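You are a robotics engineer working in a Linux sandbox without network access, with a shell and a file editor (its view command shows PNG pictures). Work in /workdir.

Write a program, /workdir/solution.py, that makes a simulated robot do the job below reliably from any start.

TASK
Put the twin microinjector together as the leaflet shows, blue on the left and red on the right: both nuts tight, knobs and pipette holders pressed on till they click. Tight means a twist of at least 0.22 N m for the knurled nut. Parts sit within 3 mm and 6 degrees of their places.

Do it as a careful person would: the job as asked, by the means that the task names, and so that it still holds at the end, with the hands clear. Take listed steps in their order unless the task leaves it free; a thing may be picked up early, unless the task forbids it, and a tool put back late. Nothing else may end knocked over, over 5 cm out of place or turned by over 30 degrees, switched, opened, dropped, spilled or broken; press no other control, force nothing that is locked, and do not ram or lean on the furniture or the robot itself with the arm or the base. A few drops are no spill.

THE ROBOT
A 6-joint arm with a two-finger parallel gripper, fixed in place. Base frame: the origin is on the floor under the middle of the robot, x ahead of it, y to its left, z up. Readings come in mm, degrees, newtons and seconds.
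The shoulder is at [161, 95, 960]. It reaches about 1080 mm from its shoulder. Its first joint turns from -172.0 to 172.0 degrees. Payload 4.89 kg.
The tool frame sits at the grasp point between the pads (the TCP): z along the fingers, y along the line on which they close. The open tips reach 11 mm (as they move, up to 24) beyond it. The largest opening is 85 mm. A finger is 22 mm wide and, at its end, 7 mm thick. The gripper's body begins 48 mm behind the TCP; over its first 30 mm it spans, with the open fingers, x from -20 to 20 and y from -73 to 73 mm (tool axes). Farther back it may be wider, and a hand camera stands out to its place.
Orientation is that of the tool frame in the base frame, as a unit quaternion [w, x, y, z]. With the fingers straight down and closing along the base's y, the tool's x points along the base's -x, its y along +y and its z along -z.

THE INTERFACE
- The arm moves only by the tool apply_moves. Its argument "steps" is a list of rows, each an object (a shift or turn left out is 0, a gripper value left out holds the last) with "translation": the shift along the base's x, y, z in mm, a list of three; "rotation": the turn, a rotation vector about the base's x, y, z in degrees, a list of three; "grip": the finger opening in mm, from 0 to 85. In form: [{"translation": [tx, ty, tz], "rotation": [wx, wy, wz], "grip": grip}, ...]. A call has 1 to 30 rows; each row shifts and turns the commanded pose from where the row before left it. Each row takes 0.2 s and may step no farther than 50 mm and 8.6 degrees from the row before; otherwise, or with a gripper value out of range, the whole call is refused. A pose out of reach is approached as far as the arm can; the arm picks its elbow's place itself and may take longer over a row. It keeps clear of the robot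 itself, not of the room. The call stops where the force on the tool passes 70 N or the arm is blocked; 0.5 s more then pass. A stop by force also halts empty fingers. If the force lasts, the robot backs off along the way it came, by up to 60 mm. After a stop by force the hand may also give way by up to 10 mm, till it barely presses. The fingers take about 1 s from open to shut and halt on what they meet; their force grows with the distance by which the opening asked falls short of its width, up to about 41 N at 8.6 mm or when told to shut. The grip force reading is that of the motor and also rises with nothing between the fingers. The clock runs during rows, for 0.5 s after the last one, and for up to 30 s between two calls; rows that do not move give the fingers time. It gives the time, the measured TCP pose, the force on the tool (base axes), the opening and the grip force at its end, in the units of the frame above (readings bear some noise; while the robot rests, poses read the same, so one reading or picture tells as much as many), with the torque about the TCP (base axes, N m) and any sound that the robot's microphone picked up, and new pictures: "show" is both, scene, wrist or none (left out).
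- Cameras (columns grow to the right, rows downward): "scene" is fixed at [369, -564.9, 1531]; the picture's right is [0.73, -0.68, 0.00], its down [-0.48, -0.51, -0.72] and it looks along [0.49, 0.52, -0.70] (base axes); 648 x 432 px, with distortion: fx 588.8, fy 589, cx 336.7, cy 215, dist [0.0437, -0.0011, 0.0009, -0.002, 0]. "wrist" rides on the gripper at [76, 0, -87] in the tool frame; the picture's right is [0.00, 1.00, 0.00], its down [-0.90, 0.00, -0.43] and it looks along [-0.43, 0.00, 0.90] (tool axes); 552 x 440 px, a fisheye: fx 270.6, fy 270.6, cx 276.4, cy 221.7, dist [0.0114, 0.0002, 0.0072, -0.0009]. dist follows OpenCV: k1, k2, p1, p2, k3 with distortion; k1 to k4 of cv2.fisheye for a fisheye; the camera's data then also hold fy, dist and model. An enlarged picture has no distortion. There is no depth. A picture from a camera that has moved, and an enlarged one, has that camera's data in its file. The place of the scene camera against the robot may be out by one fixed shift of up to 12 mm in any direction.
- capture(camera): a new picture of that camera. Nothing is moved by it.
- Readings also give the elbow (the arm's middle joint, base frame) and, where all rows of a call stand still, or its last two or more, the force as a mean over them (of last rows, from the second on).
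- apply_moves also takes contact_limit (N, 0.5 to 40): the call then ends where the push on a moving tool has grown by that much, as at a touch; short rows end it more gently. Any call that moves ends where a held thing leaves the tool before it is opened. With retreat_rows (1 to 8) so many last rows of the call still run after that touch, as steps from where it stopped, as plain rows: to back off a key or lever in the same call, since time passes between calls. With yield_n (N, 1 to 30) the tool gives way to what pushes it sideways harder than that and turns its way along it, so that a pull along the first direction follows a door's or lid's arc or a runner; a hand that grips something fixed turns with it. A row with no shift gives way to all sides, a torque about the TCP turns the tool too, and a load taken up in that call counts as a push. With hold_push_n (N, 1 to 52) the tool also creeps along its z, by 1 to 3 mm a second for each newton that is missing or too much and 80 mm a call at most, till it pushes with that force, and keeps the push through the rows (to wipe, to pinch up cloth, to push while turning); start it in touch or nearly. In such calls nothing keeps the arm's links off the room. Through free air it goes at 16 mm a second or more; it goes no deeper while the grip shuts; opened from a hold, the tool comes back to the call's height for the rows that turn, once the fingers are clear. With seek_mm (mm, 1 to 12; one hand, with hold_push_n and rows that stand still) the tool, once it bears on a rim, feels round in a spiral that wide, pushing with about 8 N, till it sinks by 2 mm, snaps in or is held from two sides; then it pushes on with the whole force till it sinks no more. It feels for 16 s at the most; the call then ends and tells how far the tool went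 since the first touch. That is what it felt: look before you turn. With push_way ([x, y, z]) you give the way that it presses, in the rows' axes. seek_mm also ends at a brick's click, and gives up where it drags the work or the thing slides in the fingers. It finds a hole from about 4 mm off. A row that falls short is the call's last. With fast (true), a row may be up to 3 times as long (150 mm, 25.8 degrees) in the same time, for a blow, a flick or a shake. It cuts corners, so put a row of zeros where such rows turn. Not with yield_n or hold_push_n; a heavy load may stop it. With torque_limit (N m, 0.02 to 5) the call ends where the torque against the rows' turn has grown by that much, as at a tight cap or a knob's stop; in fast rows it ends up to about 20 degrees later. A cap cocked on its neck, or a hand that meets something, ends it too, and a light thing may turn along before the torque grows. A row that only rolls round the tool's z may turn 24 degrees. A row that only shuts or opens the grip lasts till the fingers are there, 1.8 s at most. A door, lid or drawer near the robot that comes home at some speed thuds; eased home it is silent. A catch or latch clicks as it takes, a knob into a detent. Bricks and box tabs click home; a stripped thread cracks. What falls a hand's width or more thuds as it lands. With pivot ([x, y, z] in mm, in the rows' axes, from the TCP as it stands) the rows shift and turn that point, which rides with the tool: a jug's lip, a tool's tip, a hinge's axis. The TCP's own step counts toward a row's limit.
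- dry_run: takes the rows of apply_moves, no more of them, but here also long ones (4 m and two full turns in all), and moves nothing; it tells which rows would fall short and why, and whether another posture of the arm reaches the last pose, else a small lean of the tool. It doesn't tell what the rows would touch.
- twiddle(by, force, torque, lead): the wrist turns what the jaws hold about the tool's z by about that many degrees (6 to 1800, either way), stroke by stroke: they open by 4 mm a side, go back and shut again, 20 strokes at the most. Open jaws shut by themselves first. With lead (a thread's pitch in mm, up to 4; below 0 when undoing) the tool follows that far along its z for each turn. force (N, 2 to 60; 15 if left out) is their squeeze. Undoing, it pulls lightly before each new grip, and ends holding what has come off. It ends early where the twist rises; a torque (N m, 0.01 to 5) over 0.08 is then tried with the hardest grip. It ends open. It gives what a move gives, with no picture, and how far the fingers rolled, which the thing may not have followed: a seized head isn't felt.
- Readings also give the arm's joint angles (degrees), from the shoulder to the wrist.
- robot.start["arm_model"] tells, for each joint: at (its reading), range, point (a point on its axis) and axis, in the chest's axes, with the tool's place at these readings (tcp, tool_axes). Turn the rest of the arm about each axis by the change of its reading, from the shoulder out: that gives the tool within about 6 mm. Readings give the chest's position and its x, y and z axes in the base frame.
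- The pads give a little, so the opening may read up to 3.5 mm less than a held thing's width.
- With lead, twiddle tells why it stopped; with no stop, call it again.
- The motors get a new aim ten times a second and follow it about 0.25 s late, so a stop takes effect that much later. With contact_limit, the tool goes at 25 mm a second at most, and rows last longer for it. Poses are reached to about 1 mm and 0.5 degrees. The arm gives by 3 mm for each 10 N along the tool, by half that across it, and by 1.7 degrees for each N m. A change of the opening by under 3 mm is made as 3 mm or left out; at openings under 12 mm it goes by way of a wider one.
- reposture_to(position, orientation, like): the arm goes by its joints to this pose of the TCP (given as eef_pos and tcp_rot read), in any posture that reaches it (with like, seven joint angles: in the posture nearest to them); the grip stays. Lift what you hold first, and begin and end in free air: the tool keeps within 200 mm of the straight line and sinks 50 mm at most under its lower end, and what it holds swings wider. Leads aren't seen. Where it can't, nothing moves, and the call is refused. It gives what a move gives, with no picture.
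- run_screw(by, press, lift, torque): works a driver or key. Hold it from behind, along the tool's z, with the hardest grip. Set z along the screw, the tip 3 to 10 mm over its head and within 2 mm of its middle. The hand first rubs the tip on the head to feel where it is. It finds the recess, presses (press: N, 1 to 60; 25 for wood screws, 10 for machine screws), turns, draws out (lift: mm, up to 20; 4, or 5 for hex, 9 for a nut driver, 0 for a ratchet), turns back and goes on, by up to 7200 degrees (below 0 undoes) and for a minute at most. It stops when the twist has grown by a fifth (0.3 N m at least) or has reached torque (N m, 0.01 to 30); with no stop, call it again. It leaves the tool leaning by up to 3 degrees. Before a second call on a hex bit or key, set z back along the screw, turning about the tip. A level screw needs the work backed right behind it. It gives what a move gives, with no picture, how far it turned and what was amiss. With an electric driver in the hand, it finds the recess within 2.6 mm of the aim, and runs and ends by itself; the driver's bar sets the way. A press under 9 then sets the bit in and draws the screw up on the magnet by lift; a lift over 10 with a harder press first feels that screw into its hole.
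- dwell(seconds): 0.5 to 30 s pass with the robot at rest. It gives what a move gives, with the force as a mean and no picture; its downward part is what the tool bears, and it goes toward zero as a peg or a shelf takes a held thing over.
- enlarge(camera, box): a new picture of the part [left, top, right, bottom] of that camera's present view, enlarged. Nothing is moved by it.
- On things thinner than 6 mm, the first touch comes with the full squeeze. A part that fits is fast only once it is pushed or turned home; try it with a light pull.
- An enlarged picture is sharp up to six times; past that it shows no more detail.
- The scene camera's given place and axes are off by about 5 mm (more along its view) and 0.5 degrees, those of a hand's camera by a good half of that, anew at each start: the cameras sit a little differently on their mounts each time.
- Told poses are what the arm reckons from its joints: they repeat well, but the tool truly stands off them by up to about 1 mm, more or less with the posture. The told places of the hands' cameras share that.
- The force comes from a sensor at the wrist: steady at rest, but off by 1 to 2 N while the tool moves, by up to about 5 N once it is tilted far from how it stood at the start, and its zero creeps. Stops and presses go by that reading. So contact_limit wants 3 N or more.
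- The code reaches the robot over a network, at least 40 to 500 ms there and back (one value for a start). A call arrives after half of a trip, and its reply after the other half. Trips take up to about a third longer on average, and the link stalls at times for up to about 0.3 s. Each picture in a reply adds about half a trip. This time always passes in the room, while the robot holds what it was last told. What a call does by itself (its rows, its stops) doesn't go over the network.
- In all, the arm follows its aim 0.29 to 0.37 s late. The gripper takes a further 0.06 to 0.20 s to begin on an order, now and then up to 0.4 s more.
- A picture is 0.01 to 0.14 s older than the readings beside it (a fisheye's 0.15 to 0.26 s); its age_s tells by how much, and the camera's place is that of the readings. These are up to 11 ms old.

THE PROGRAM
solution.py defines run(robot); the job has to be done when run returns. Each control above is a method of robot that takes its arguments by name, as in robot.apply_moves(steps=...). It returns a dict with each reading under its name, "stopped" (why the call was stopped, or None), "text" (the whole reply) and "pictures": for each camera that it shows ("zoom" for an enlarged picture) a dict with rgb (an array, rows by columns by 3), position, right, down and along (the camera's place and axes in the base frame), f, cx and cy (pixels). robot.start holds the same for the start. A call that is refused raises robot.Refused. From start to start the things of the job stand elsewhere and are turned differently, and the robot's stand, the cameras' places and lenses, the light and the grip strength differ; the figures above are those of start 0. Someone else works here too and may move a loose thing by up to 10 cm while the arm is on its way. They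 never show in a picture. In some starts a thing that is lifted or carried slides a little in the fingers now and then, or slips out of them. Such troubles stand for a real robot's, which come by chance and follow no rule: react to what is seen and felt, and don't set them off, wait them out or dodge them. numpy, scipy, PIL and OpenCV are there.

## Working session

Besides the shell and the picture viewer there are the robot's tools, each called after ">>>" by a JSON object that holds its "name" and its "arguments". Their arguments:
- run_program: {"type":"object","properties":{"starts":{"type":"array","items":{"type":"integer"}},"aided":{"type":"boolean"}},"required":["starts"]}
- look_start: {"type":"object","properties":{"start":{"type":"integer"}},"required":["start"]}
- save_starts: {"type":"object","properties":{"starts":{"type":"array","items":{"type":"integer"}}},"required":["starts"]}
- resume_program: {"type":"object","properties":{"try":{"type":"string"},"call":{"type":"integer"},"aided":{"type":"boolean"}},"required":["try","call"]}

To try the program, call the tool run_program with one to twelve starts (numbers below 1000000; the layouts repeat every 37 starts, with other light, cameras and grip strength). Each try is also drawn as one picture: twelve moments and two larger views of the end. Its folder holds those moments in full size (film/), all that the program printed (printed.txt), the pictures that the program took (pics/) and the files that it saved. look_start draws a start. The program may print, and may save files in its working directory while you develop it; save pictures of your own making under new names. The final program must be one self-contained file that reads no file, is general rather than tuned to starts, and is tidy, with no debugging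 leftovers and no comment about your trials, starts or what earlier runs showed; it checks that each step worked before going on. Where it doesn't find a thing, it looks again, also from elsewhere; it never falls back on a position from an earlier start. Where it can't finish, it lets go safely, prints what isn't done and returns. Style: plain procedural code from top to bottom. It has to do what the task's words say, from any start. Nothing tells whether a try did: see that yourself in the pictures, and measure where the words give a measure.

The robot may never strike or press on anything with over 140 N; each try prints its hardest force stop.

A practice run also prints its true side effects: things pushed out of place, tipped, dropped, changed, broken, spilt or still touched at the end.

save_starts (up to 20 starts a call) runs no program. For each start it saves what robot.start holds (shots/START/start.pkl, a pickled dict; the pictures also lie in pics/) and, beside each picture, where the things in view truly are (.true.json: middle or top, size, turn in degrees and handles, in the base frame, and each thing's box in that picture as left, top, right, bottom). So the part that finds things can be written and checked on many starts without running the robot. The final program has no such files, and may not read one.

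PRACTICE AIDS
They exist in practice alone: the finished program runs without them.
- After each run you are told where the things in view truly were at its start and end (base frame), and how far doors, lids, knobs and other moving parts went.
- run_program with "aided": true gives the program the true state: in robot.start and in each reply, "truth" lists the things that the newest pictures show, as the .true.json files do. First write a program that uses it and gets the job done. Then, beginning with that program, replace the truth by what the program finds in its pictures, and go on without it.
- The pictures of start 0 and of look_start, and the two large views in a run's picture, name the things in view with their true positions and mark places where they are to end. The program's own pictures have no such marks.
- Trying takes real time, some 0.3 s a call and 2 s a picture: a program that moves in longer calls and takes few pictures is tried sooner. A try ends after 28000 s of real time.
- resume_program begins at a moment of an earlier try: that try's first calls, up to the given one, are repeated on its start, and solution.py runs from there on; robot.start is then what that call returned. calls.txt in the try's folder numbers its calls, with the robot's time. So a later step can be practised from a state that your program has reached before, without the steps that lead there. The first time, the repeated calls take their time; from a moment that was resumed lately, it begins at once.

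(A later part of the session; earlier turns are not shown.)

View /workdir/pics/m.png

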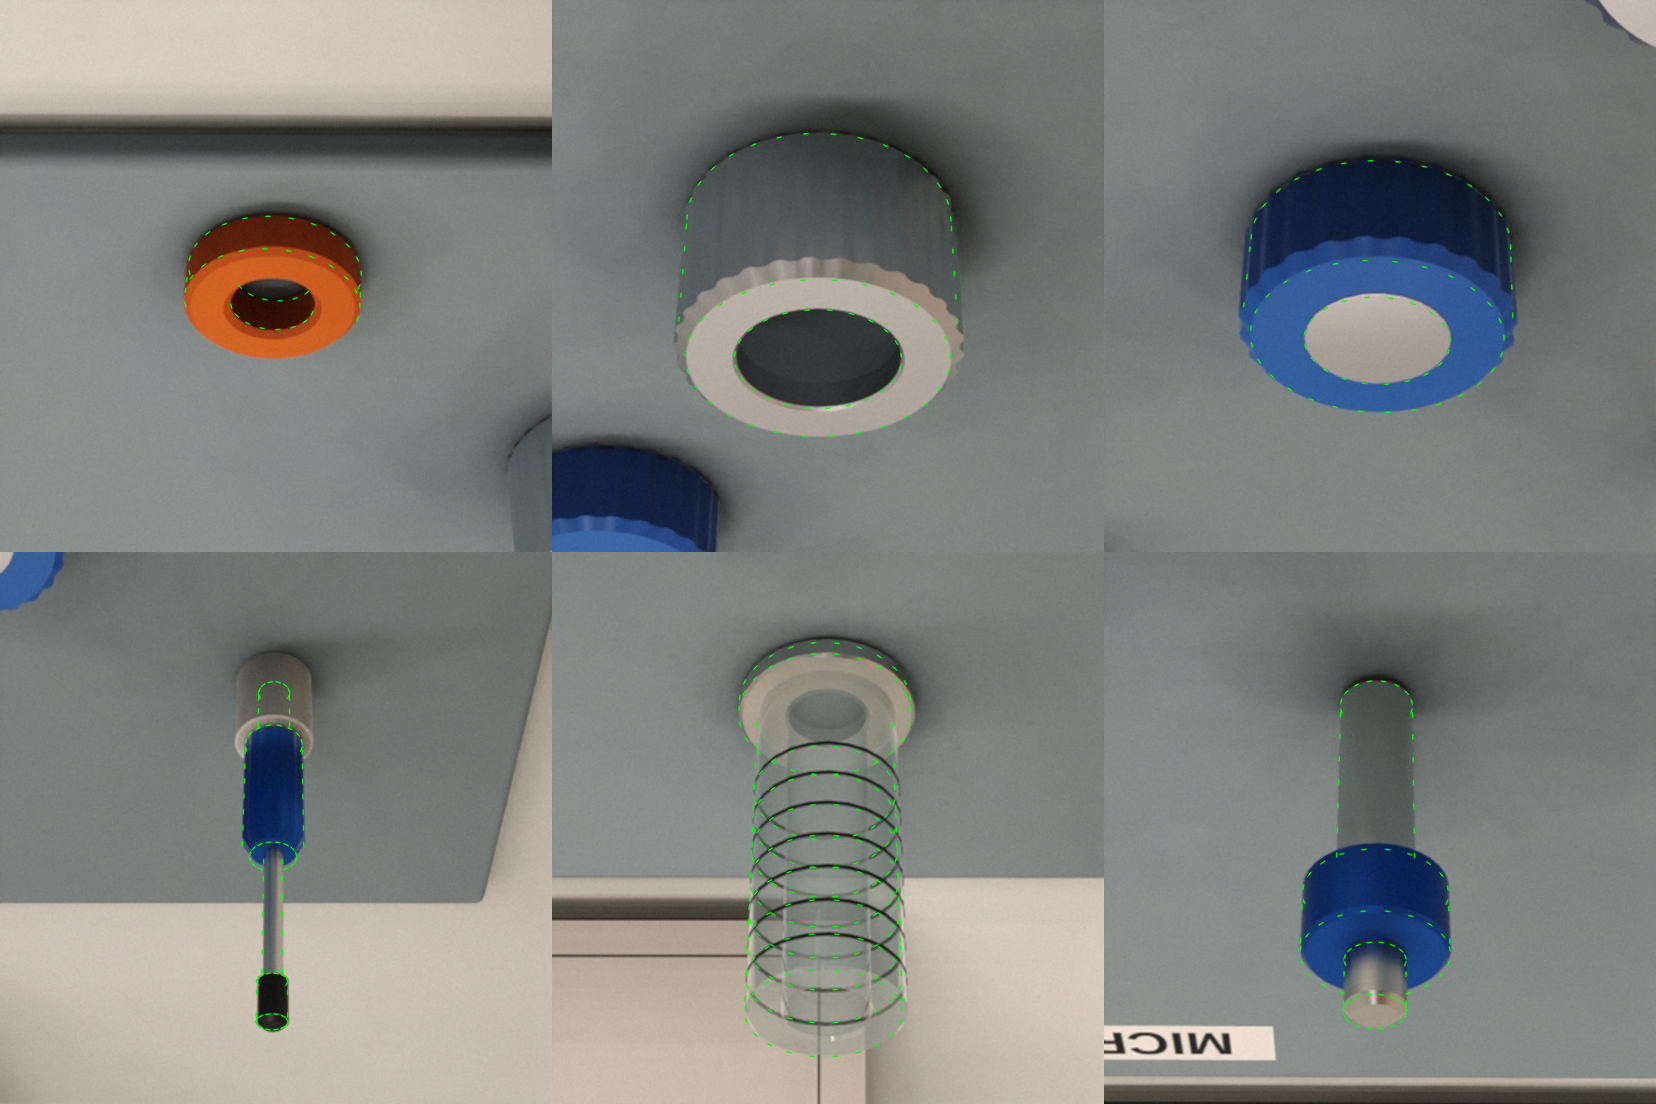

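```bash
cd /workdir && ls -la . src runs && cat src/a_head.py src/b_vision.py
```

```text
.:
total 104
drwxr-xr-x  7 agent agent 4096 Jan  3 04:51 .
drwxr-xr-x 22 root  root  4096 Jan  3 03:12 ..
-rw-r--r--  1 agent agent 2628 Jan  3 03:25 cal0.py
-rw-r--r--  1 agent agent  224 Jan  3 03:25 cal12.npy
-rw-r--r--  1 agent agent 3091 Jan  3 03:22 devlib.py
-rw-r--r--  1 agent agent 1091 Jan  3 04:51 dv.py
-rw-r--r--  1 agent agent  797 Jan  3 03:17 ex1.py
-rw-r--r--  1 agent agent 1438 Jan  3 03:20 ex2.py
-rw-r--r--  1 agent agent  948 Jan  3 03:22 ex3.py
-rw-r--r--  1 agent agent 1468 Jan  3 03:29 ex4.py
-rw-r--r--  1 agent agent 1348 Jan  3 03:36 ex5.py
-rw-r--r--  1 agent agent 2901 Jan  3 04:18 ex6.py
-rw-r--r--  1 agent agent 2902 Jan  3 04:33 ex7.py
-rw-r--r--  1 agent agent  672 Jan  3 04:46 ex8.py
-rw-r--r--  1 agent agent  866 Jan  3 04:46 grid.py
-rw-r--r--  1 agent agent  313 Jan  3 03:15 mont.py
-rw-r--r--  1 agent agent  387 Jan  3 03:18 ms.py
drwxr-xr-x  2 agent agent 4096 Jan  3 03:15 pics
-rw-r--r--  1 agent agent 2280 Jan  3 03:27 prof.py
drwxr-xr-x 12 agent agent 4096 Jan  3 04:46 runs
drwxr-xr-x 26 agent agent 4096 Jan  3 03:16 shots
-rw-r--r--  1 agent agent 3763 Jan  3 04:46 solution.py
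drwxr-xr-x  2 agent agent 4096 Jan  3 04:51 src
drwxr-xr-x  3 agent agent 4096 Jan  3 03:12 start0
-rw-r--r--  1 agent agent  988 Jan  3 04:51 t1.py

runs:
total 48
drwxr-xr-x 12 agent agent 4096 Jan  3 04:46 .
drwxr-xr-x  7 agent agent 4096 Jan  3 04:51 ..
drwxr-xr-x  3 agent agent 4096 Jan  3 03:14 002_start1
drwxr-xr-x  4 agent agent 4096 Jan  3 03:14 003_start0
drwxr-xr-x  4 agent agent 4096 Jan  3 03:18 005_start12
drwxr-xr-x  4 agent agent 4096 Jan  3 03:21 006_start12
drwxr-xr-x  4 agent agent 4096 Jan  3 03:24 007_start12
drwxr-xr-x  4 agent agent 4096 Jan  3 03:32 008_start12
drwxr-xr-x  4 agent agent 4096 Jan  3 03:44 009_start12
drwxr-xr-x  4 agent agent 4096 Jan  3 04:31 010_start12
drwxr-xr-x  4 agent agent 4096 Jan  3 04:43 011_start12
drwxr-xr-x  4 agent agent 4096 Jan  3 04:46 012_start12

src:
total 28
drwxr-xr-x 2 agent agent  4096 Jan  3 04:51 .
drwxr-xr-x 7 agent agent  4096 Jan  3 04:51 ..
-rw-r--r-- 1 agent agent  3287 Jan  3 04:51 a_head.py
-rw-r--r-- 1 agent agent 12480 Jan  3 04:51 b_vision.py
"""Assemble the twin microinjector as its leaflet shows.

The hand camera finds the base by its two coloured labels, is calibrated on them and then maps the loose parts by
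matching their outlines. Each part is looked at again, gripped, measured in the fingers, fitted by feel and checked.
Lengths are in mm, angles in degrees, forces in N. A part's pose is the middle of its foot and its axis. The kit's
frame has its origin under the middle of the base, x towards the leaflet and y towards the blue side.
"""
from functools import lru_cache
from itertools import product
from types import SimpleNamespace

import cv2
import numpy as np
from scipy.optimize import least_squares
from scipy.spatial.transform import Rotation

UP = np.array([0.0, 0.0, 1.0])
TOOL_DOWN = np.diag([-1.0, 1.0, -1.0])
TABLE, BOARD, PLATE = 735.0, 743.0, 765.0
SIDES = {"blue": 1, "red": -1}

# Where the kit's fixed features lie in its own frame; those of the base are given for the blue side.
LABEL_X, LABEL_Y = (-37.0, -25.0), (11.0, 57.0)
SPIGOT, SOCKET = (16.0, 48.0), (-34.0, 76.0)
BOARD_X, BOARD_Y = (-80.0, 230.0), (-380.0, 380.0)
HOLDER_STANDS = {"blue": (135.0, 315.0), "red": (105.0, -240.0)}
PISTON_STANDS = [(90.0, 170.0), (40.0, -310.0)]

# body: stacked cylinders (radius, from, to, bore); rims: circles (radius, height) that show as edges;
# marks: circles drawn as dark lines; face: the stretch of the body that is gripped and bears the colour.
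SHAPES = {
    "ring": dict(body=[(13.5, 0, 8, 6.4)], face=0,
                 rims=[(13.5, 0.4), (13.5, 6.7), (6.4, 6.7), (6.4, 1.0)]),
    "barrel": dict(body=[(14.4, 0, 3, 6.4), (11.3, 3, 62, 6.4)], face=1,
                   rims=[(14.4, 0), (14.4, 2.6), (11.2, 62)], marks=[(11.3, z) for z in range(20, 57, 6)]),
    "nut": dict(body=[(21.0, 0, 23, 17), (19.6, 23, 27, 12.4)], face=0,
                rims=[(21.0, 0), (19.6, 27), (12.4, 26.6)]),
    "piston": dict(body=[(6, 0, 40, 0), (11, 40, 52, 0), (4.5, 52, 62, 0)], face=1,
                   rims=[(6, 0.4), (11, 40), (11, 51.2), (4.5, 52), (4.5, 61)]),
    "knob": dict(body=[(20.5, 0, 16.5, 0), (19.1, 16.5, 18, 0)], face=0,
                 rims=[(20.5, 0), (19.1, 18), (11, 18.2)]),
    "holder": dict(body=[(3.7, 0, 18, 0), (6.6, 18, 50, 0), (2, 50, 82, 0), (3, 82, 92, 0)], face=1,
                   rims=[(3.7, 0.5), (6.6, 18), (5, 51), (3, 82), (3, 91)]),
}
PAINTS = ["orange", "blue", "red", "plain"]


class Trouble(Exception):
    """A step did not work out; the message says how."""


def unit(v):
    return v / np.maximum(np.linalg.norm(v, axis=-1, keepdims=True), 1e-9)


def turn(axis, degrees):
    return Rotation.from_rotvec(np.asarray(axis, float) * degrees, degrees=True).as_matrix()


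def angle(a, b):
    return np.degrees(np.arccos(np.clip(np.dot(a, b), -1, 1)))


def height(kind):
    return SHAPES[kind]["body"][-1][2]


def middle(part):
    return part.foot + part.axis * height(part.kind) / 2


def on_kit(kit, x, y, z):
    """Base-frame points from the kit's frame; kit is (x, y, turn)."""
    c, s = np.cos(np.radians(kit[2])), np.sin(np.radians(kit[2]))
    return np.stack(np.broadcast_arrays(kit[0] + c * x - s * y, kit[1] + s * x + c * y, z), -1).astype(float)


def in_kit(kit, points):
    return (points - [kit[0], kit[1], 0]) @ turn(UP, kit[2])


# ---------------------------------------------------------------- pictures and outline matching

def make_view(picture, mount):
    """A picture with its camera, corrected by the mounting error (shift and turn in the camera's axes)."""
    axes = np.stack([picture["right"], picture["down"], picture["along"]], 1)
    return SimpleNamespace(rgb=picture["rgb"], eye=picture["position"] + axes @ mount[:3], f=picture["f"],
                           axes=axes @ turn(mount[3:], 1), centre=np.array([picture["cx"], picture["cy"]]),
                           fisheye=picture["dist"] if picture.get("model") == "fisheye" else None, maps={})


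def project(view, points):
    q = (points - view.eye) @ view.axes
    if view.fisheye is None:
        return view.f * q[..., :2] / q[..., 2:] + view.centre
    r = np.hypot(q[..., 0], q[..., 1]) + 1e-9
    t = np.arctan2(r, q[..., 2])
    t = t * np.polyval([*view.fisheye[::-1], 1], t * t)
    return view.f * q[..., :2] * (t / r)[..., None] + view.centre


def sample(image, pixels):
    return cv2.remap(image, pixels.astype(np.float32), None, cv2.INTER_LINEAR)


def paint_masks(rgb):
    """How far each pixel has each of PAINTS, from 0 to 1."""
    r, g, b = cv2.split(cv2.GaussianBlur(rgb.astype(np.float32), (0, 0), 0.8))
    warm = np.clip(((r - np.maximum(g, b)) / (r + g + 20) - 0.12) / 0.1, 0, 1)
    yellow = np.clip(((g - b) / (np.abs(r - b) + 5) - 0.11) / 0.08, 0, 1)
    blue = np.clip(((b - r) / (b + r + 20) - 0.24) / 0.12, 0, 1)
    return cv2.merge([warm * yellow, blue, warm * (1 - yellow), 1 - np.maximum(warm, blue)])


def crest(strength, cos2, sin2, noise):
    """The crests of a strength picture, evened out in contrast, as vectors of twice their normal's angle."""
    half = np.arctan2(sin2, cos2) / 2
    step = 2 * np.stack([np.cos(half), np.sin(half)], -1)
    grid = np.stack(np.meshgrid(np.arange(strength.shape[1]), np.arange(strength.shape[0])), -1)
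    sharp = np.maximum(strength - (sample(strength, grid + step) + sample(strength, grid - step)) / 2, 0)
    sharp /= cv2.dilate(sharp, np.ones((3, 3))) + noise
    sharp[:3] = sharp[-3:] = sharp[:, :3] = sharp[:, -3:] = 0
    return [sharp * np.cos(2 * half), sharp * np.sin(2 * half)]


def feature_maps(view, blur):
    """Edges, dark lines and paints of a view, spread by so many pixels."""
    if not view.maps:
        image = cv2.GaussianBlur(np.log(view.rgb.astype(np.float32) + 25), (0, 0), 1.1)
        gx, gy = cv2.Sobel(image, -1, 1, 0) / 8, cv2.Sobel(image, -1, 0, 1) / 8
        xx, xy, yy = (gx * gx).mean(2), (gx * gy).mean(2), (gy * gy).mean(2)
        slope = np.sqrt(np.hypot(xx - yy, 2 * xy))
        edges = crest(slope, xx - yy, 2 * xy, 0.008)
        xx, xy, yy = (cv2.Sobel(image.mean(2), -1, *order) / 4 for order in ((2, 0), (1, 1), (0, 2)))
        valley = np.maximum((xx + yy + np.hypot(xx - yy, 2 * xy)) / 2 - 0.5 * slope, 0)
        view.maps["raw"] = cv2.merge(edges + crest(valley, xx - yy, 2 * xy, 0.008)), paint_masks(view.rgb)
    blur = 2 ** (max(round(2 * np.log2(blur)), -1) / 2)
    if blur not in view.maps:
        lines, paints = (cv2.GaussianBlur(m, (0, 0), blur) for m in view.maps["raw"])
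        pairs = lines.reshape(*lines.shape[:2], 2, 2) * np.float32(np.hypot(blur, 1))
        pairs /= (1 + (pairs ** 2).sum(-1, keepdims=True) ** 2) ** 0.25
        view.maps[blur] = pairs.reshape(lines.shape), paints
    return view.maps[blur]


@lru_cache(None)
def outline_model(kind):
    """Sample points of a shape, with x towards the eye, and which of them show from each elevation."""
    shape = SHAPES[kind]
    rows = []
    for role, circles in (("rim", shape["rims"]), ("mark", shape.get("marks", []))):
        for r, z in circles:
            count = 4 * int(3 + r / 4)
            for a in (np.arange(count) + 0.5) * 2 * np.pi / count:
                size = r * 2 * np.pi / count
                rows.append((role, r * np.cos(a), r * np.sin(a), z, -size * np.sin(a), size * np.cos(a), 0))
    for r, z0, z1, _ in shape["body"]:
        count = int((z1 - z0) / 4.5)
        rows += [("side", 0, y, z0 + (k + 0.5) * (z1 - z0) / count, 0, 0, (z1 - z0) / count)
                 for k in range(count) for y in (-r, r)]
    r, z0, z1, _ = shape["body"][shape["face"]]
    for a in np.radians(np.arange(15, 360, 30)):
        rows += [("paint", k * r * np.cos(a), k * r * np.sin(a), z, 0, 0, 0)
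                 for k, z in ((0.78, z0), (1, (z0 + z1) / 2), (0.78, height(kind) if shape["face"] == 0 else z1))]
    role = np.array([row[0] for row in rows])
    numbers = np.array([row[1:] for row in rows], np.float32)
    points, tangents = numbers[:, :3], numbers[:, 3:]
    shown = []
    for elevation in np.radians(np.arange(-90, 96, 5)):
        eye = 250 * np.array([np.cos(elevation), 0, np.sin(elevation)]) + UP * height(kind) / 2
        ray = points[:, None] + unit(eye - points)[:, None] * np.arange(2, 90, 1.0)[:, None]
        radius, z = np.hypot(ray[..., 0], ray[..., 1]), ray[..., 2]
        hidden = np.zeros(len(points), bool)
        for r, z0, z1, bore in shape["body"][:1 if kind == "barrel" else None]:
            hidden |= ((radius < r - 0.3) & (radius > (bore + 0.3 if bore else -1)) & (z > z0) & (z < z1)).any(1)
        faint = (points[:, 0] < 0) & (kind == "barrel")
        shown.append(~hidden * np.where(faint, 0.5, 1))
    return role, points, tangents, np.array(shown, np.float32)


def outline(view, kind, feet, axes):
    """For many poses of a shape: the pixels of its sample points, their tangents, and how far they show."""
    role, points, tangents, shown = outline_model(kind)
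    feet, axes = ((feet - view.eye) @ view.axes).astype(np.float32), (axes @ view.axes).astype(np.float32)
    towards = -(feet + axes * np.float32(height(kind) / 2))
    along = (towards * axes).sum(1)
    across = towards - axes * along[:, None] + np.float32(1e-3)
    distance = np.linalg.norm(across, axis=1)
    frame = np.stack([unit(across), np.cross(axes, unit(across)), axes], 1)
    local = np.repeat(points[None], len(feet), 0)
    side = role == "side"
    grazing = np.minimum(np.abs(points[side, 1]) / distance[:, None], 1)
    local[:, side, 0] = np.abs(points[side, 1]) * grazing
    local[:, side, 1] *= np.sqrt(1 - grazing ** 2)
    q, t = local @ frame + feet[:, None], tangents @ frame
    flat = q[..., :2] / q[..., 2:]
    level = (np.degrees(np.arctan2(along, distance)) + 90) / 5
    low, share = level.astype(int), (level % 1)[:, None]
    weight = shown[low] * (1 - share) + shown[low + 1] * share
    return flat * np.float32(view.f) + view.centre.astype(np.float32), t[..., :2] - flat * t[..., 2:], weight


def agreement(pairs, tangents):
    """How well sampled edge vectors run along the given tangents, and the tangents' lengths."""
    tx, ty = tangents[..., 0], tangents[..., 1]
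    square = tx * tx + ty * ty + 1e-9
    return (pairs[..., 0] * (ty * ty - tx * tx) - pairs[..., 1] * 2 * tx * ty) / square, np.sqrt(square)


def part_score(views, kind, paint, feet, axes, slack):
    """How well the views show such a part at each pose, from 0 to 1, with edges up to slack mm off."""
    role = outline_model(kind)[0]
    total = np.zeros(len(feet))
    for view, k in product(views, range(0, len(feet), 2000)):
        lines, paints = feature_maps(view, slack * view.f / np.linalg.norm(feet[0] - view.eye))
        pixels, tangents, weight = outline(view, kind, feet[k:k + 2000], axes[k:k + 2000])
        found = sample(lines, pixels)
        match, length = agreement(np.where((role == "mark")[:, None], found[..., 2:], found[..., :2]), tangents)
        edges = (match * length * weight).sum(1) / (length * weight).sum(1)
        patch = weight[:, role == "paint"] + 1e-3
        colour = (sample(paints, pixels[:, role == "paint"])[..., PAINTS.index(paint)] * patch).sum(1) / patch.sum(1)
        total[k:k + 2000] += edges * np.clip(colour / 0.6, 0.05, 1)
    return total / len(views)


def climb(score, start, steps, slacks, count=240):
    """Maximise score(trials, slack) by drawing trials round the best ones; the rows of steps span the search."""
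    random = np.random.default_rng(0)
    steps = np.array(steps, float)
    centre, spread = np.zeros(len(steps)), np.eye(len(steps))
    for slack in slacks:
        for _ in range(5):
            draws = centre + random.standard_normal((count, len(steps))) @ np.linalg.cholesky(spread).T
            best = draws[np.argsort(-score(start + draws @ steps, slack))[:count // 8]]
            spread = 0.3 * spread + 0.8 * (best - centre).T @ (best - centre) / len(best)
            centre = best.mean(0)
    result = start + centre @ steps
    return result, score(result[None], slacks[-1])[0]


def fit_part(views, part, shifts, tilts, slacks=(1.5, 0.8, 0.4, 0.25), doubt=None):
    """The part at the nearby pose that suits the views best; doubt(feet, axes) is taken off the score."""
    half = height(part.kind) / 2

    def score(trials, slack):
        axes = unit(trials[:, 3:])
        feet = trials[:, :3] - axes * half
        return part_score(views, part.kind, part.paint, feet, axes, slack) - (doubt(feet, axes) if doubt else 0)

    steps = [[*v, 0, 0, 0] for v in shifts] + [[0, 0, 0, *np.radians(v)] for v in tilts]
    best, _ = climb(score, np.r_[middle(part), part.axis], steps, slacks)
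    axis = unit(best[3:])
    found = SimpleNamespace(kind=part.kind, paint=part.paint, foot=best[:3] - axis * half, axis=axis)
    found.score = seen(views, found)
    return found


def seen(views, part, slack=0.6):
    return part_score(views, part.kind, part.paint, part.foot[None], part.axis[None], slack)[0]


def label_points(trials):
    """Points round the two labels and their tangents, for trials of (x, y, turn, height)."""
    (x0, x1), (y0, y1) = LABEL_X, LABEL_Y
    rows = [(x, y * side, 0, 1) for side in (1, -1) for x in (x0, x1) for y in np.linspace(y0 + 2, y1 - 2, 12)]
    rows += [(x, y * side, 1, 0) for side in (1, -1) for y in (y0, y1) for x in np.linspace(x0 + 2, x1 - 2, 6)]
    x, y, dx, dy = np.array(rows).T
    kits = trials.T[..., None]
    return on_kit(kits, x, y, kits[3]), on_kit(kits, x + dx, y + dy, kits[3])


def fit_labels(view, kit, level, reach, rise=0.0):
    """The base's (x, y, turn, height) that suits a view best, searched about reach mm round kit, and its score."""
    def score(trials, slack):
        lines, paints = feature_maps(view, slack * view.f / np.linalg.norm([*kit[:2], level] - view.eye))
        here, ahead = (project(view, points) for points in label_points(trials))
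        edges = agreement(sample(lines, here), ahead - here)[0].mean(1)
        kits, y = trials.T[..., None], np.linspace(LABEL_Y[0] + 4, LABEL_Y[1] - 4, 5)
        colour = sum(sample(paints, project(view, on_kit(kits, np.mean(LABEL_X), y * side, kits[3])))
                     [..., PAINTS.index(paint)].mean(1) for paint, side in SIDES.items()) / 2
        return edges * (0.5 + 0.5 * colour) + 0.2 * (colour - 1)

    steps = np.diag([reach, reach, reach * 0.7, rise])[:4 if rise else 3]
    return climb(score, np.r_[kit, level], steps, [v for v in (3, 1.5, 0.7) if v <= reach] + [0.4, 0.3])


def spot_labels(view):
    """Rough kit poses from pairs of a blue and a red patch that lie like the labels on a pale plate."""
    x, y = np.meshgrid(np.arange(-450, 451, 1.5), np.arange(-450, 451, 1.5))
    ground = np.stack([x + view.eye[0], y + view.eye[1], np.full_like(x, PLATE)], -1)
    flat = sample(view.rgb, project(view, ground))
    masks = paint_masks(flat)
    patches = []
    for paint in SIDES:
        _, _, stats, centres = cv2.connectedComponentsWithStats((masks[..., PAINTS.index(paint)] > 0.4).astype(np.uint8))
        patches.append([c * 1.5 - 450 + view.eye[:2] for c, area in zip(centres, stats[:, 4] * 2.25) if 250 < area < 900])
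    kits = []
    for blue, red in product(*patches):
        if abs(np.linalg.norm(blue - red) - sum(LABEL_Y)) < 7:
            yaw = np.degrees(np.arctan2(*(blue - red)[::-1])) - 90
            kit = np.r_[on_kit([*(blue + red) / 2, yaw], -np.mean(LABEL_X), 0, 0)[:2], (yaw + 180) % 360 - 180]
            plate, board = (sample(view.rgb, project(view, on_kit(kit, *np.meshgrid(xs, ys), z)))[..., 0]
                            for xs, ys, z in (([-12, 45], [-15, 0, 15], PLATE), ([90, 130], [-90, -30, 30, 90], BOARD)))
            kits.append((np.median(plate) / (np.median(board) + 5), kit))
    return [kit for contrast, kit in sorted(kits, key=lambda entry: -entry[0]) if contrast > 1.2]
```

```bash
cd /workdir && cat dv.py t1.py devlib.py cal0.py ms.py mont.py
```

```text
import pickle,sys,time,glob
exec(open('/workdir/src/a_head.py').read());exec(open('/workdir/src/b_vision.py').read())
np.set_printoptions(precision=2,suppress=True,linewidth=170)
def mk(kind,paint,foot,axis=UP): return SimpleNamespace(kind=kind,paint=paint,foot=np.array(foot,float),axis=np.array(axis,float))
def draw(view,parts,k=1):
    im=cv2.resize(view.rgb,None,fx=k,fy=k,interpolation=cv2.INTER_CUBIC).copy()
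    for p in parts:
        px,t,w=outline(view,p.kind,p.foot[None],p.axis[None]);role=outline_model(p.kind)[0]
        for q,tt,ww,ro in zip(px[0],t[0],w[0],role):
            if ww>.3 and ro!='paint':
                d=unit(tt)*2.5;q=(q+.5)*k-.5
                cv2.line(im,tuple(((q-d)*16).astype(int)),tuple(((q+d)*16).astype(int)),(0,255,0),1,cv2.LINE_AA,4)
    return im
def sheet(ims,nc,out='/workdir/pics/m.png'):
    h=max(i.shape[0] for i in ims);w=max(i.shape[1] for i in ims)
    W=np.zeros((h*((len(ims)+nc-1)//nc),w*nc,3),np.uint8)
    for k,i in enumerate(ims): W[(k//nc)*h:(k//nc)*h+i.shape[0],(k%nc)*w:(k%nc)*w+i.shape[1]]=i
    cv2.imwrite(out,W[...,::-1])
from dv import *
x=np.load('cal12.npy')[:6]
sh=pickle.load(open('runs/005_start12/shots.pkl','rb'))
print(spot_labels(make_view(sh[0][1],x)))
sh=pickle.load(open('runs/007_start12/shots.pkl','rb'))
V=[make_view(s[1],x) for s in sh]
t=time.time()
for v in V[:12:2]: print(fit_labels(v,[703,-77,2],765,4,3))
print(time.time()-t)
ims=[]
for kind,paint,i,p in (('ring','orange',12,(644,150,743)),('nut','plain',15,(698,214,743)),('knob','blue',18,(781,173,743)),('holder','blue',21,(835,235,747)),('barrel','plain',24,(880,102,743)),('piston','blue',27,(805,17,743))):
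    t=time.time()
    f=fit_part(V[i:i+3],mk(kind,paint,np.array(p)+[2,-2,1],unit(np.array([.05,.05,1]))),np.eye(3)*3,np.eye(3)[:2]*5)
    print(kind,f.foot-p,np.degrees(f.axis[:2]),f.score,[round(float(seen([v],f)),2) for v in V[i:i+3]],time.time()-t)
    for v in V[i:i+3]:
        g=fit_part([v],f,np.eye(3)*1,np.eye(3)[:2]*2);print('     ',g.foot-p,np.degrees(g.axis[:2]))
    ims.append(draw(V[i+1],[f]))
sheet(ims,3)
import numpy as np, cv2, pickle
from scipy.spatial.transform import Rotation as Rot
S={}
def quat(q): return Rot.from_quat([q[1],q[2],q[3],q[0]]).as_matrix()
def orient(yaw,lean=0):
    return Rot.from_euler('z',yaw,degrees=True).as_matrix()@Rot.from_euler('y',-lean,degrees=True).as_matrix()@np.diag([-1.,1,-1])
def note(r):
    if 'eef_pos' in r:
        S['p']=np.array(r['eef_pos'],float);S['R']=quat(r['tcp_rot']);S['r']=r
    return r
def rows_to(p0,R0,p,R,step=45,turn=8):
    d=np.array(p,float)-p0;w=Rot.from_matrix(R@R0.T).as_rotvec(degrees=True)
    n=int(max(1,np.ceil(np.linalg.norm(d)/step),np.ceil(np.linalg.norm(w)/turn)))
    return [{'translation':(d/n).tolist(),'rotation':(w/n).tolist()} for _ in range(n)]
def go(p,R=None,grip=None,step=45,settle=1,**k):
    R=S.get('cR',S['R']) if R is None else R
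    rows=rows_to(S.get('cp',S['p']),S.get('cR',S['R']),p,R,step)+[{}]*settle
    if grip is not None: rows[0]['grip']=grip
    while rows:
        r=note(S['robot'].apply_moves(steps=rows[:30],**k));rows=rows[30:]
        if r['stopped']: break
    S['cp'],S['cR']=np.array(p,float),R
    if r['stopped'] or 'short' in r['text'] or 'hold_push_n' in k or 'yield_n' in k:
        S['cp'],S['cR']=S['p'],S['R']
        if 'short' in r['text']: print('SHORT',p,S['p'])
    return r
def grip(g,**k): return note(S['robot'].apply_moves(steps=[{'grip':g}],**k))
def project(c,P):
    d=np.asarray(P,float)-c['position']
    x,y,z=d@c['right'],d@c['down'],d@c['along']
    if c.get('model')=='fisheye':
        r=np.hypot(x,y)+1e-9;t=np.arctan2(r,z);k=c['dist']
        s=t*(1+k[0]*t**2+k[1]*t**4+k[2]*t**6+k[3]*t**8)/r
        return np.stack([c['f']*x*s+c['cx'],c['fy']*y*s+c['cy']],-1)
    x=x/z;y=y/z
    if 'dist' in c:
        k=c['dist'];r2=x*x+y*y;s=1+k[0]*r2+k[1]*r2**2+k[4]*r2**3
        x,y=x*s+2*k[2]*x*y+k[3]*(r2+2*x*x),y*s+k[2]*(r2+2*y*y)+2*k[3]*x*y
    return np.stack([c['f']*x+c['cx'],c.get('fy',c['f'])*y+c['cy']],-1)
def keep(tag,c):
    S.setdefault('shots',[]).append((tag,c,S['p'].copy(),S['R'].copy()))
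    print('shot',len(S['shots'])-1,tag)
    return c
def shot(tag): return keep(tag,S['robot'].capture(camera='wrist')['pictures']['wrist'])
def zoom(tag,c,P,w=100,cam='wrist'):
    u,v=project(c,P);h=w*0.8
    return keep(tag,S['robot'].enlarge(camera=cam,box=[int(u-w/2),int(v-h/2),int(u+w/2),int(v+h/2)])['pictures']['zoom'])
def dump(): pickle.dump(S.get('shots',[]),open('shots.pkl','wb'))
def say(tag,r): print(tag,'|',r['text'].replace('\n','; '))

def brief(tag,r):
    skip=('joint','elbow','chest','truth')
    print(tag,'|','; '.join(l for l in r['text'].split('\n') if not l.startswith(skip)))
def wristcam():
    c=dict(S['robot'].start['pictures']['wrist']);st=S['robot'].start
    M=S['R']@quat(st['tcp_rot']).T
    c['position']=S['p']+M@(c['position']-np.array(st['eef_pos']))
    for k in('right','down','along'): c[k]=M@c[k]
    return c
def view(tag,P,yaw,lean,dist,w):
    R=orient(yaw,lean);cam=np.array([76,0,-86.6]);al=np.array([-0.43,0,0.903])
    go(np.array(P)-R@(cam+al*dist),R,settle=2)
    return zoom(tag,wristcam(),P,w)
import pickle,numpy as np,cv2
from devlib import *
from scipy.optimize import least_squares
np.set_printoptions(precision=3,suppress=True,linewidth=150)
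sh=pickle.load(open('runs/007_start12/shots.pkl','rb'))
def corners(c,col,guess):
    im=c['rgb'].astype(float);r,g,b=im[...,0],im[...,1],im[...,2]
    s=(b-r)/(b+r+10) if col=='b' else (r-g)/(r+g+10)
    m=(s>0.25).astype(np.uint8)
    n,lab,st,ce=cv2.connectedComponentsWithStats(m)
    k=min([i for i in range(1,n) if st[i,4]>300],key=lambda i:np.linalg.norm(ce[i]-guess.mean(0)))
    ct=max(cv2.findContours((lab==k).astype(np.uint8),0,1)[0],key=len)
    for e in np.arange(1,10,.5):
        q=cv2.approxPolyDP(cv2.convexHull(ct),e,True)[:,0].astype(float)
        if len(q)==4:break
    if len(q)!=4: return None
    q=np.array([q[np.argmin(np.linalg.norm(q-q.mean(0)-(p-guess.mean(0)),axis=1))] for p in guess])
    from scipy.ndimage import map_coordinates,gaussian_filter
    G=gaussian_filter(g if col=='r' else r,0.7);L=[]
    for i in range(4):
        a,b_=q[i],q[(i+1)%4];t=(b_-a)/np.linalg.norm(b_-a);nn=np.array([-t[1],t[0]])
        P=a+np.linspace(.15,.85,20)[:,None]*(b_-a);o=np.arange(-4,4.01,.25)
        X=P[:,None]+o[None,:,None]*nn
        v=np.abs(np.gradient(map_coordinates(G,[X[...,1],X[...,0]],order=3),axis=1));w=np.clip(v-0.5*v.max(1,keepdims=True),0,None)
        E=P+((w*o).sum(1)/w.sum(1))[:,None]*nn
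        vx,vy,x0,y0=cv2.fitLine(E.astype(np.float32),cv2.DIST_HUBER,0,.01,.01).ravel()
        L.append(np.cross([x0,y0,1],[x0+vx*50,y0+vy*50,1]))
    return np.array([(lambda h:h[:2]/h[2])(np.cross(L[i-1],L[i])) for i in range(4)])
def fix(c,x):
    A=np.stack([c['right'],c['down'],c['along']],1);d=dict(c)
    d['position']=c['position']+A@x[:3];A=A@Rot.from_rotvec(x[3:6],degrees=True).as_matrix()
    d['right'],d['down'],d['along']=A.T
    return d
B=np.array([700,-80,0.])
def model(g):
    x0,x1,y0,y1,z,cy=g
    return {'b':B+np.array([[x0,cy+y0,z],[x1,cy+y0,z],[x1,cy+y1,z],[x0,cy+y1,z]]),'r':B+np.array([[x0,cy-y0,z],[x1,cy-y0,z],[x1,cy-y1,z],[x0,cy-y1,z]])}
g0=np.array([-34,-22,10,56,762,0.])
obs=[]
for i in range(12):
    c=sh[i][1]
    for col in 'br':
        q=corners(c,col,project(c,model(g0)[col]))
        if q is not None: obs.append((i,col,q))
def res(x): return np.concatenate([(project(fix(sh[i][1],x[:6]),model(x[6:])[col])-q).ravel() for i,col,q in obs])
if __name__=='__main__':
    s=least_squares(res,np.r_[np.zeros(6),g0],loss='soft_l1',f_scale=0.5)
    print(s.x,np.std(s.fun))
    for (i,col,q),e in zip(obs,s.fun.reshape(-1,4,2)): print(i,col,e.mean(0),e.std(0),sh[i][1]['f'])
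    np.save('cal12.npy',s.x)
import sys,pickle,numpy as np
from PIL import Image
sh=pickle.load(open(sys.argv[1]+'/shots.pkl','rb'));nc=int(sys.argv[2])
ims=[Image.fromarray(sh[int(i)][1]['rgb']) for i in sys.argv[3:]]
w=max(i.width for i in ims); h=max(i.height for i in ims)
W=Image.new('RGB',(w*nc,h*((len(ims)+nc-1)//nc)))
for k,i in enumerate(ims): W.paste(i,((k%nc)*w,(k//nc)*h))
W.save('/workdir/pics/m.png')
import sys
from PIL import Image
out=sys.argv[1]; nc=int(sys.argv[2]); fs=sys.argv[3:]
ims=[Image.open(f).convert('RGB') for f in fs]
w=max(i.width for i in ims); h=max(i.height for i in ims)
W=Image.new('RGB',(w*nc,h*((len(ims)+nc-1)//nc)))
for k,i in enumerate(ims): W.paste(i,((k%nc)*w,(k//nc)*h))
W.save(out)
```

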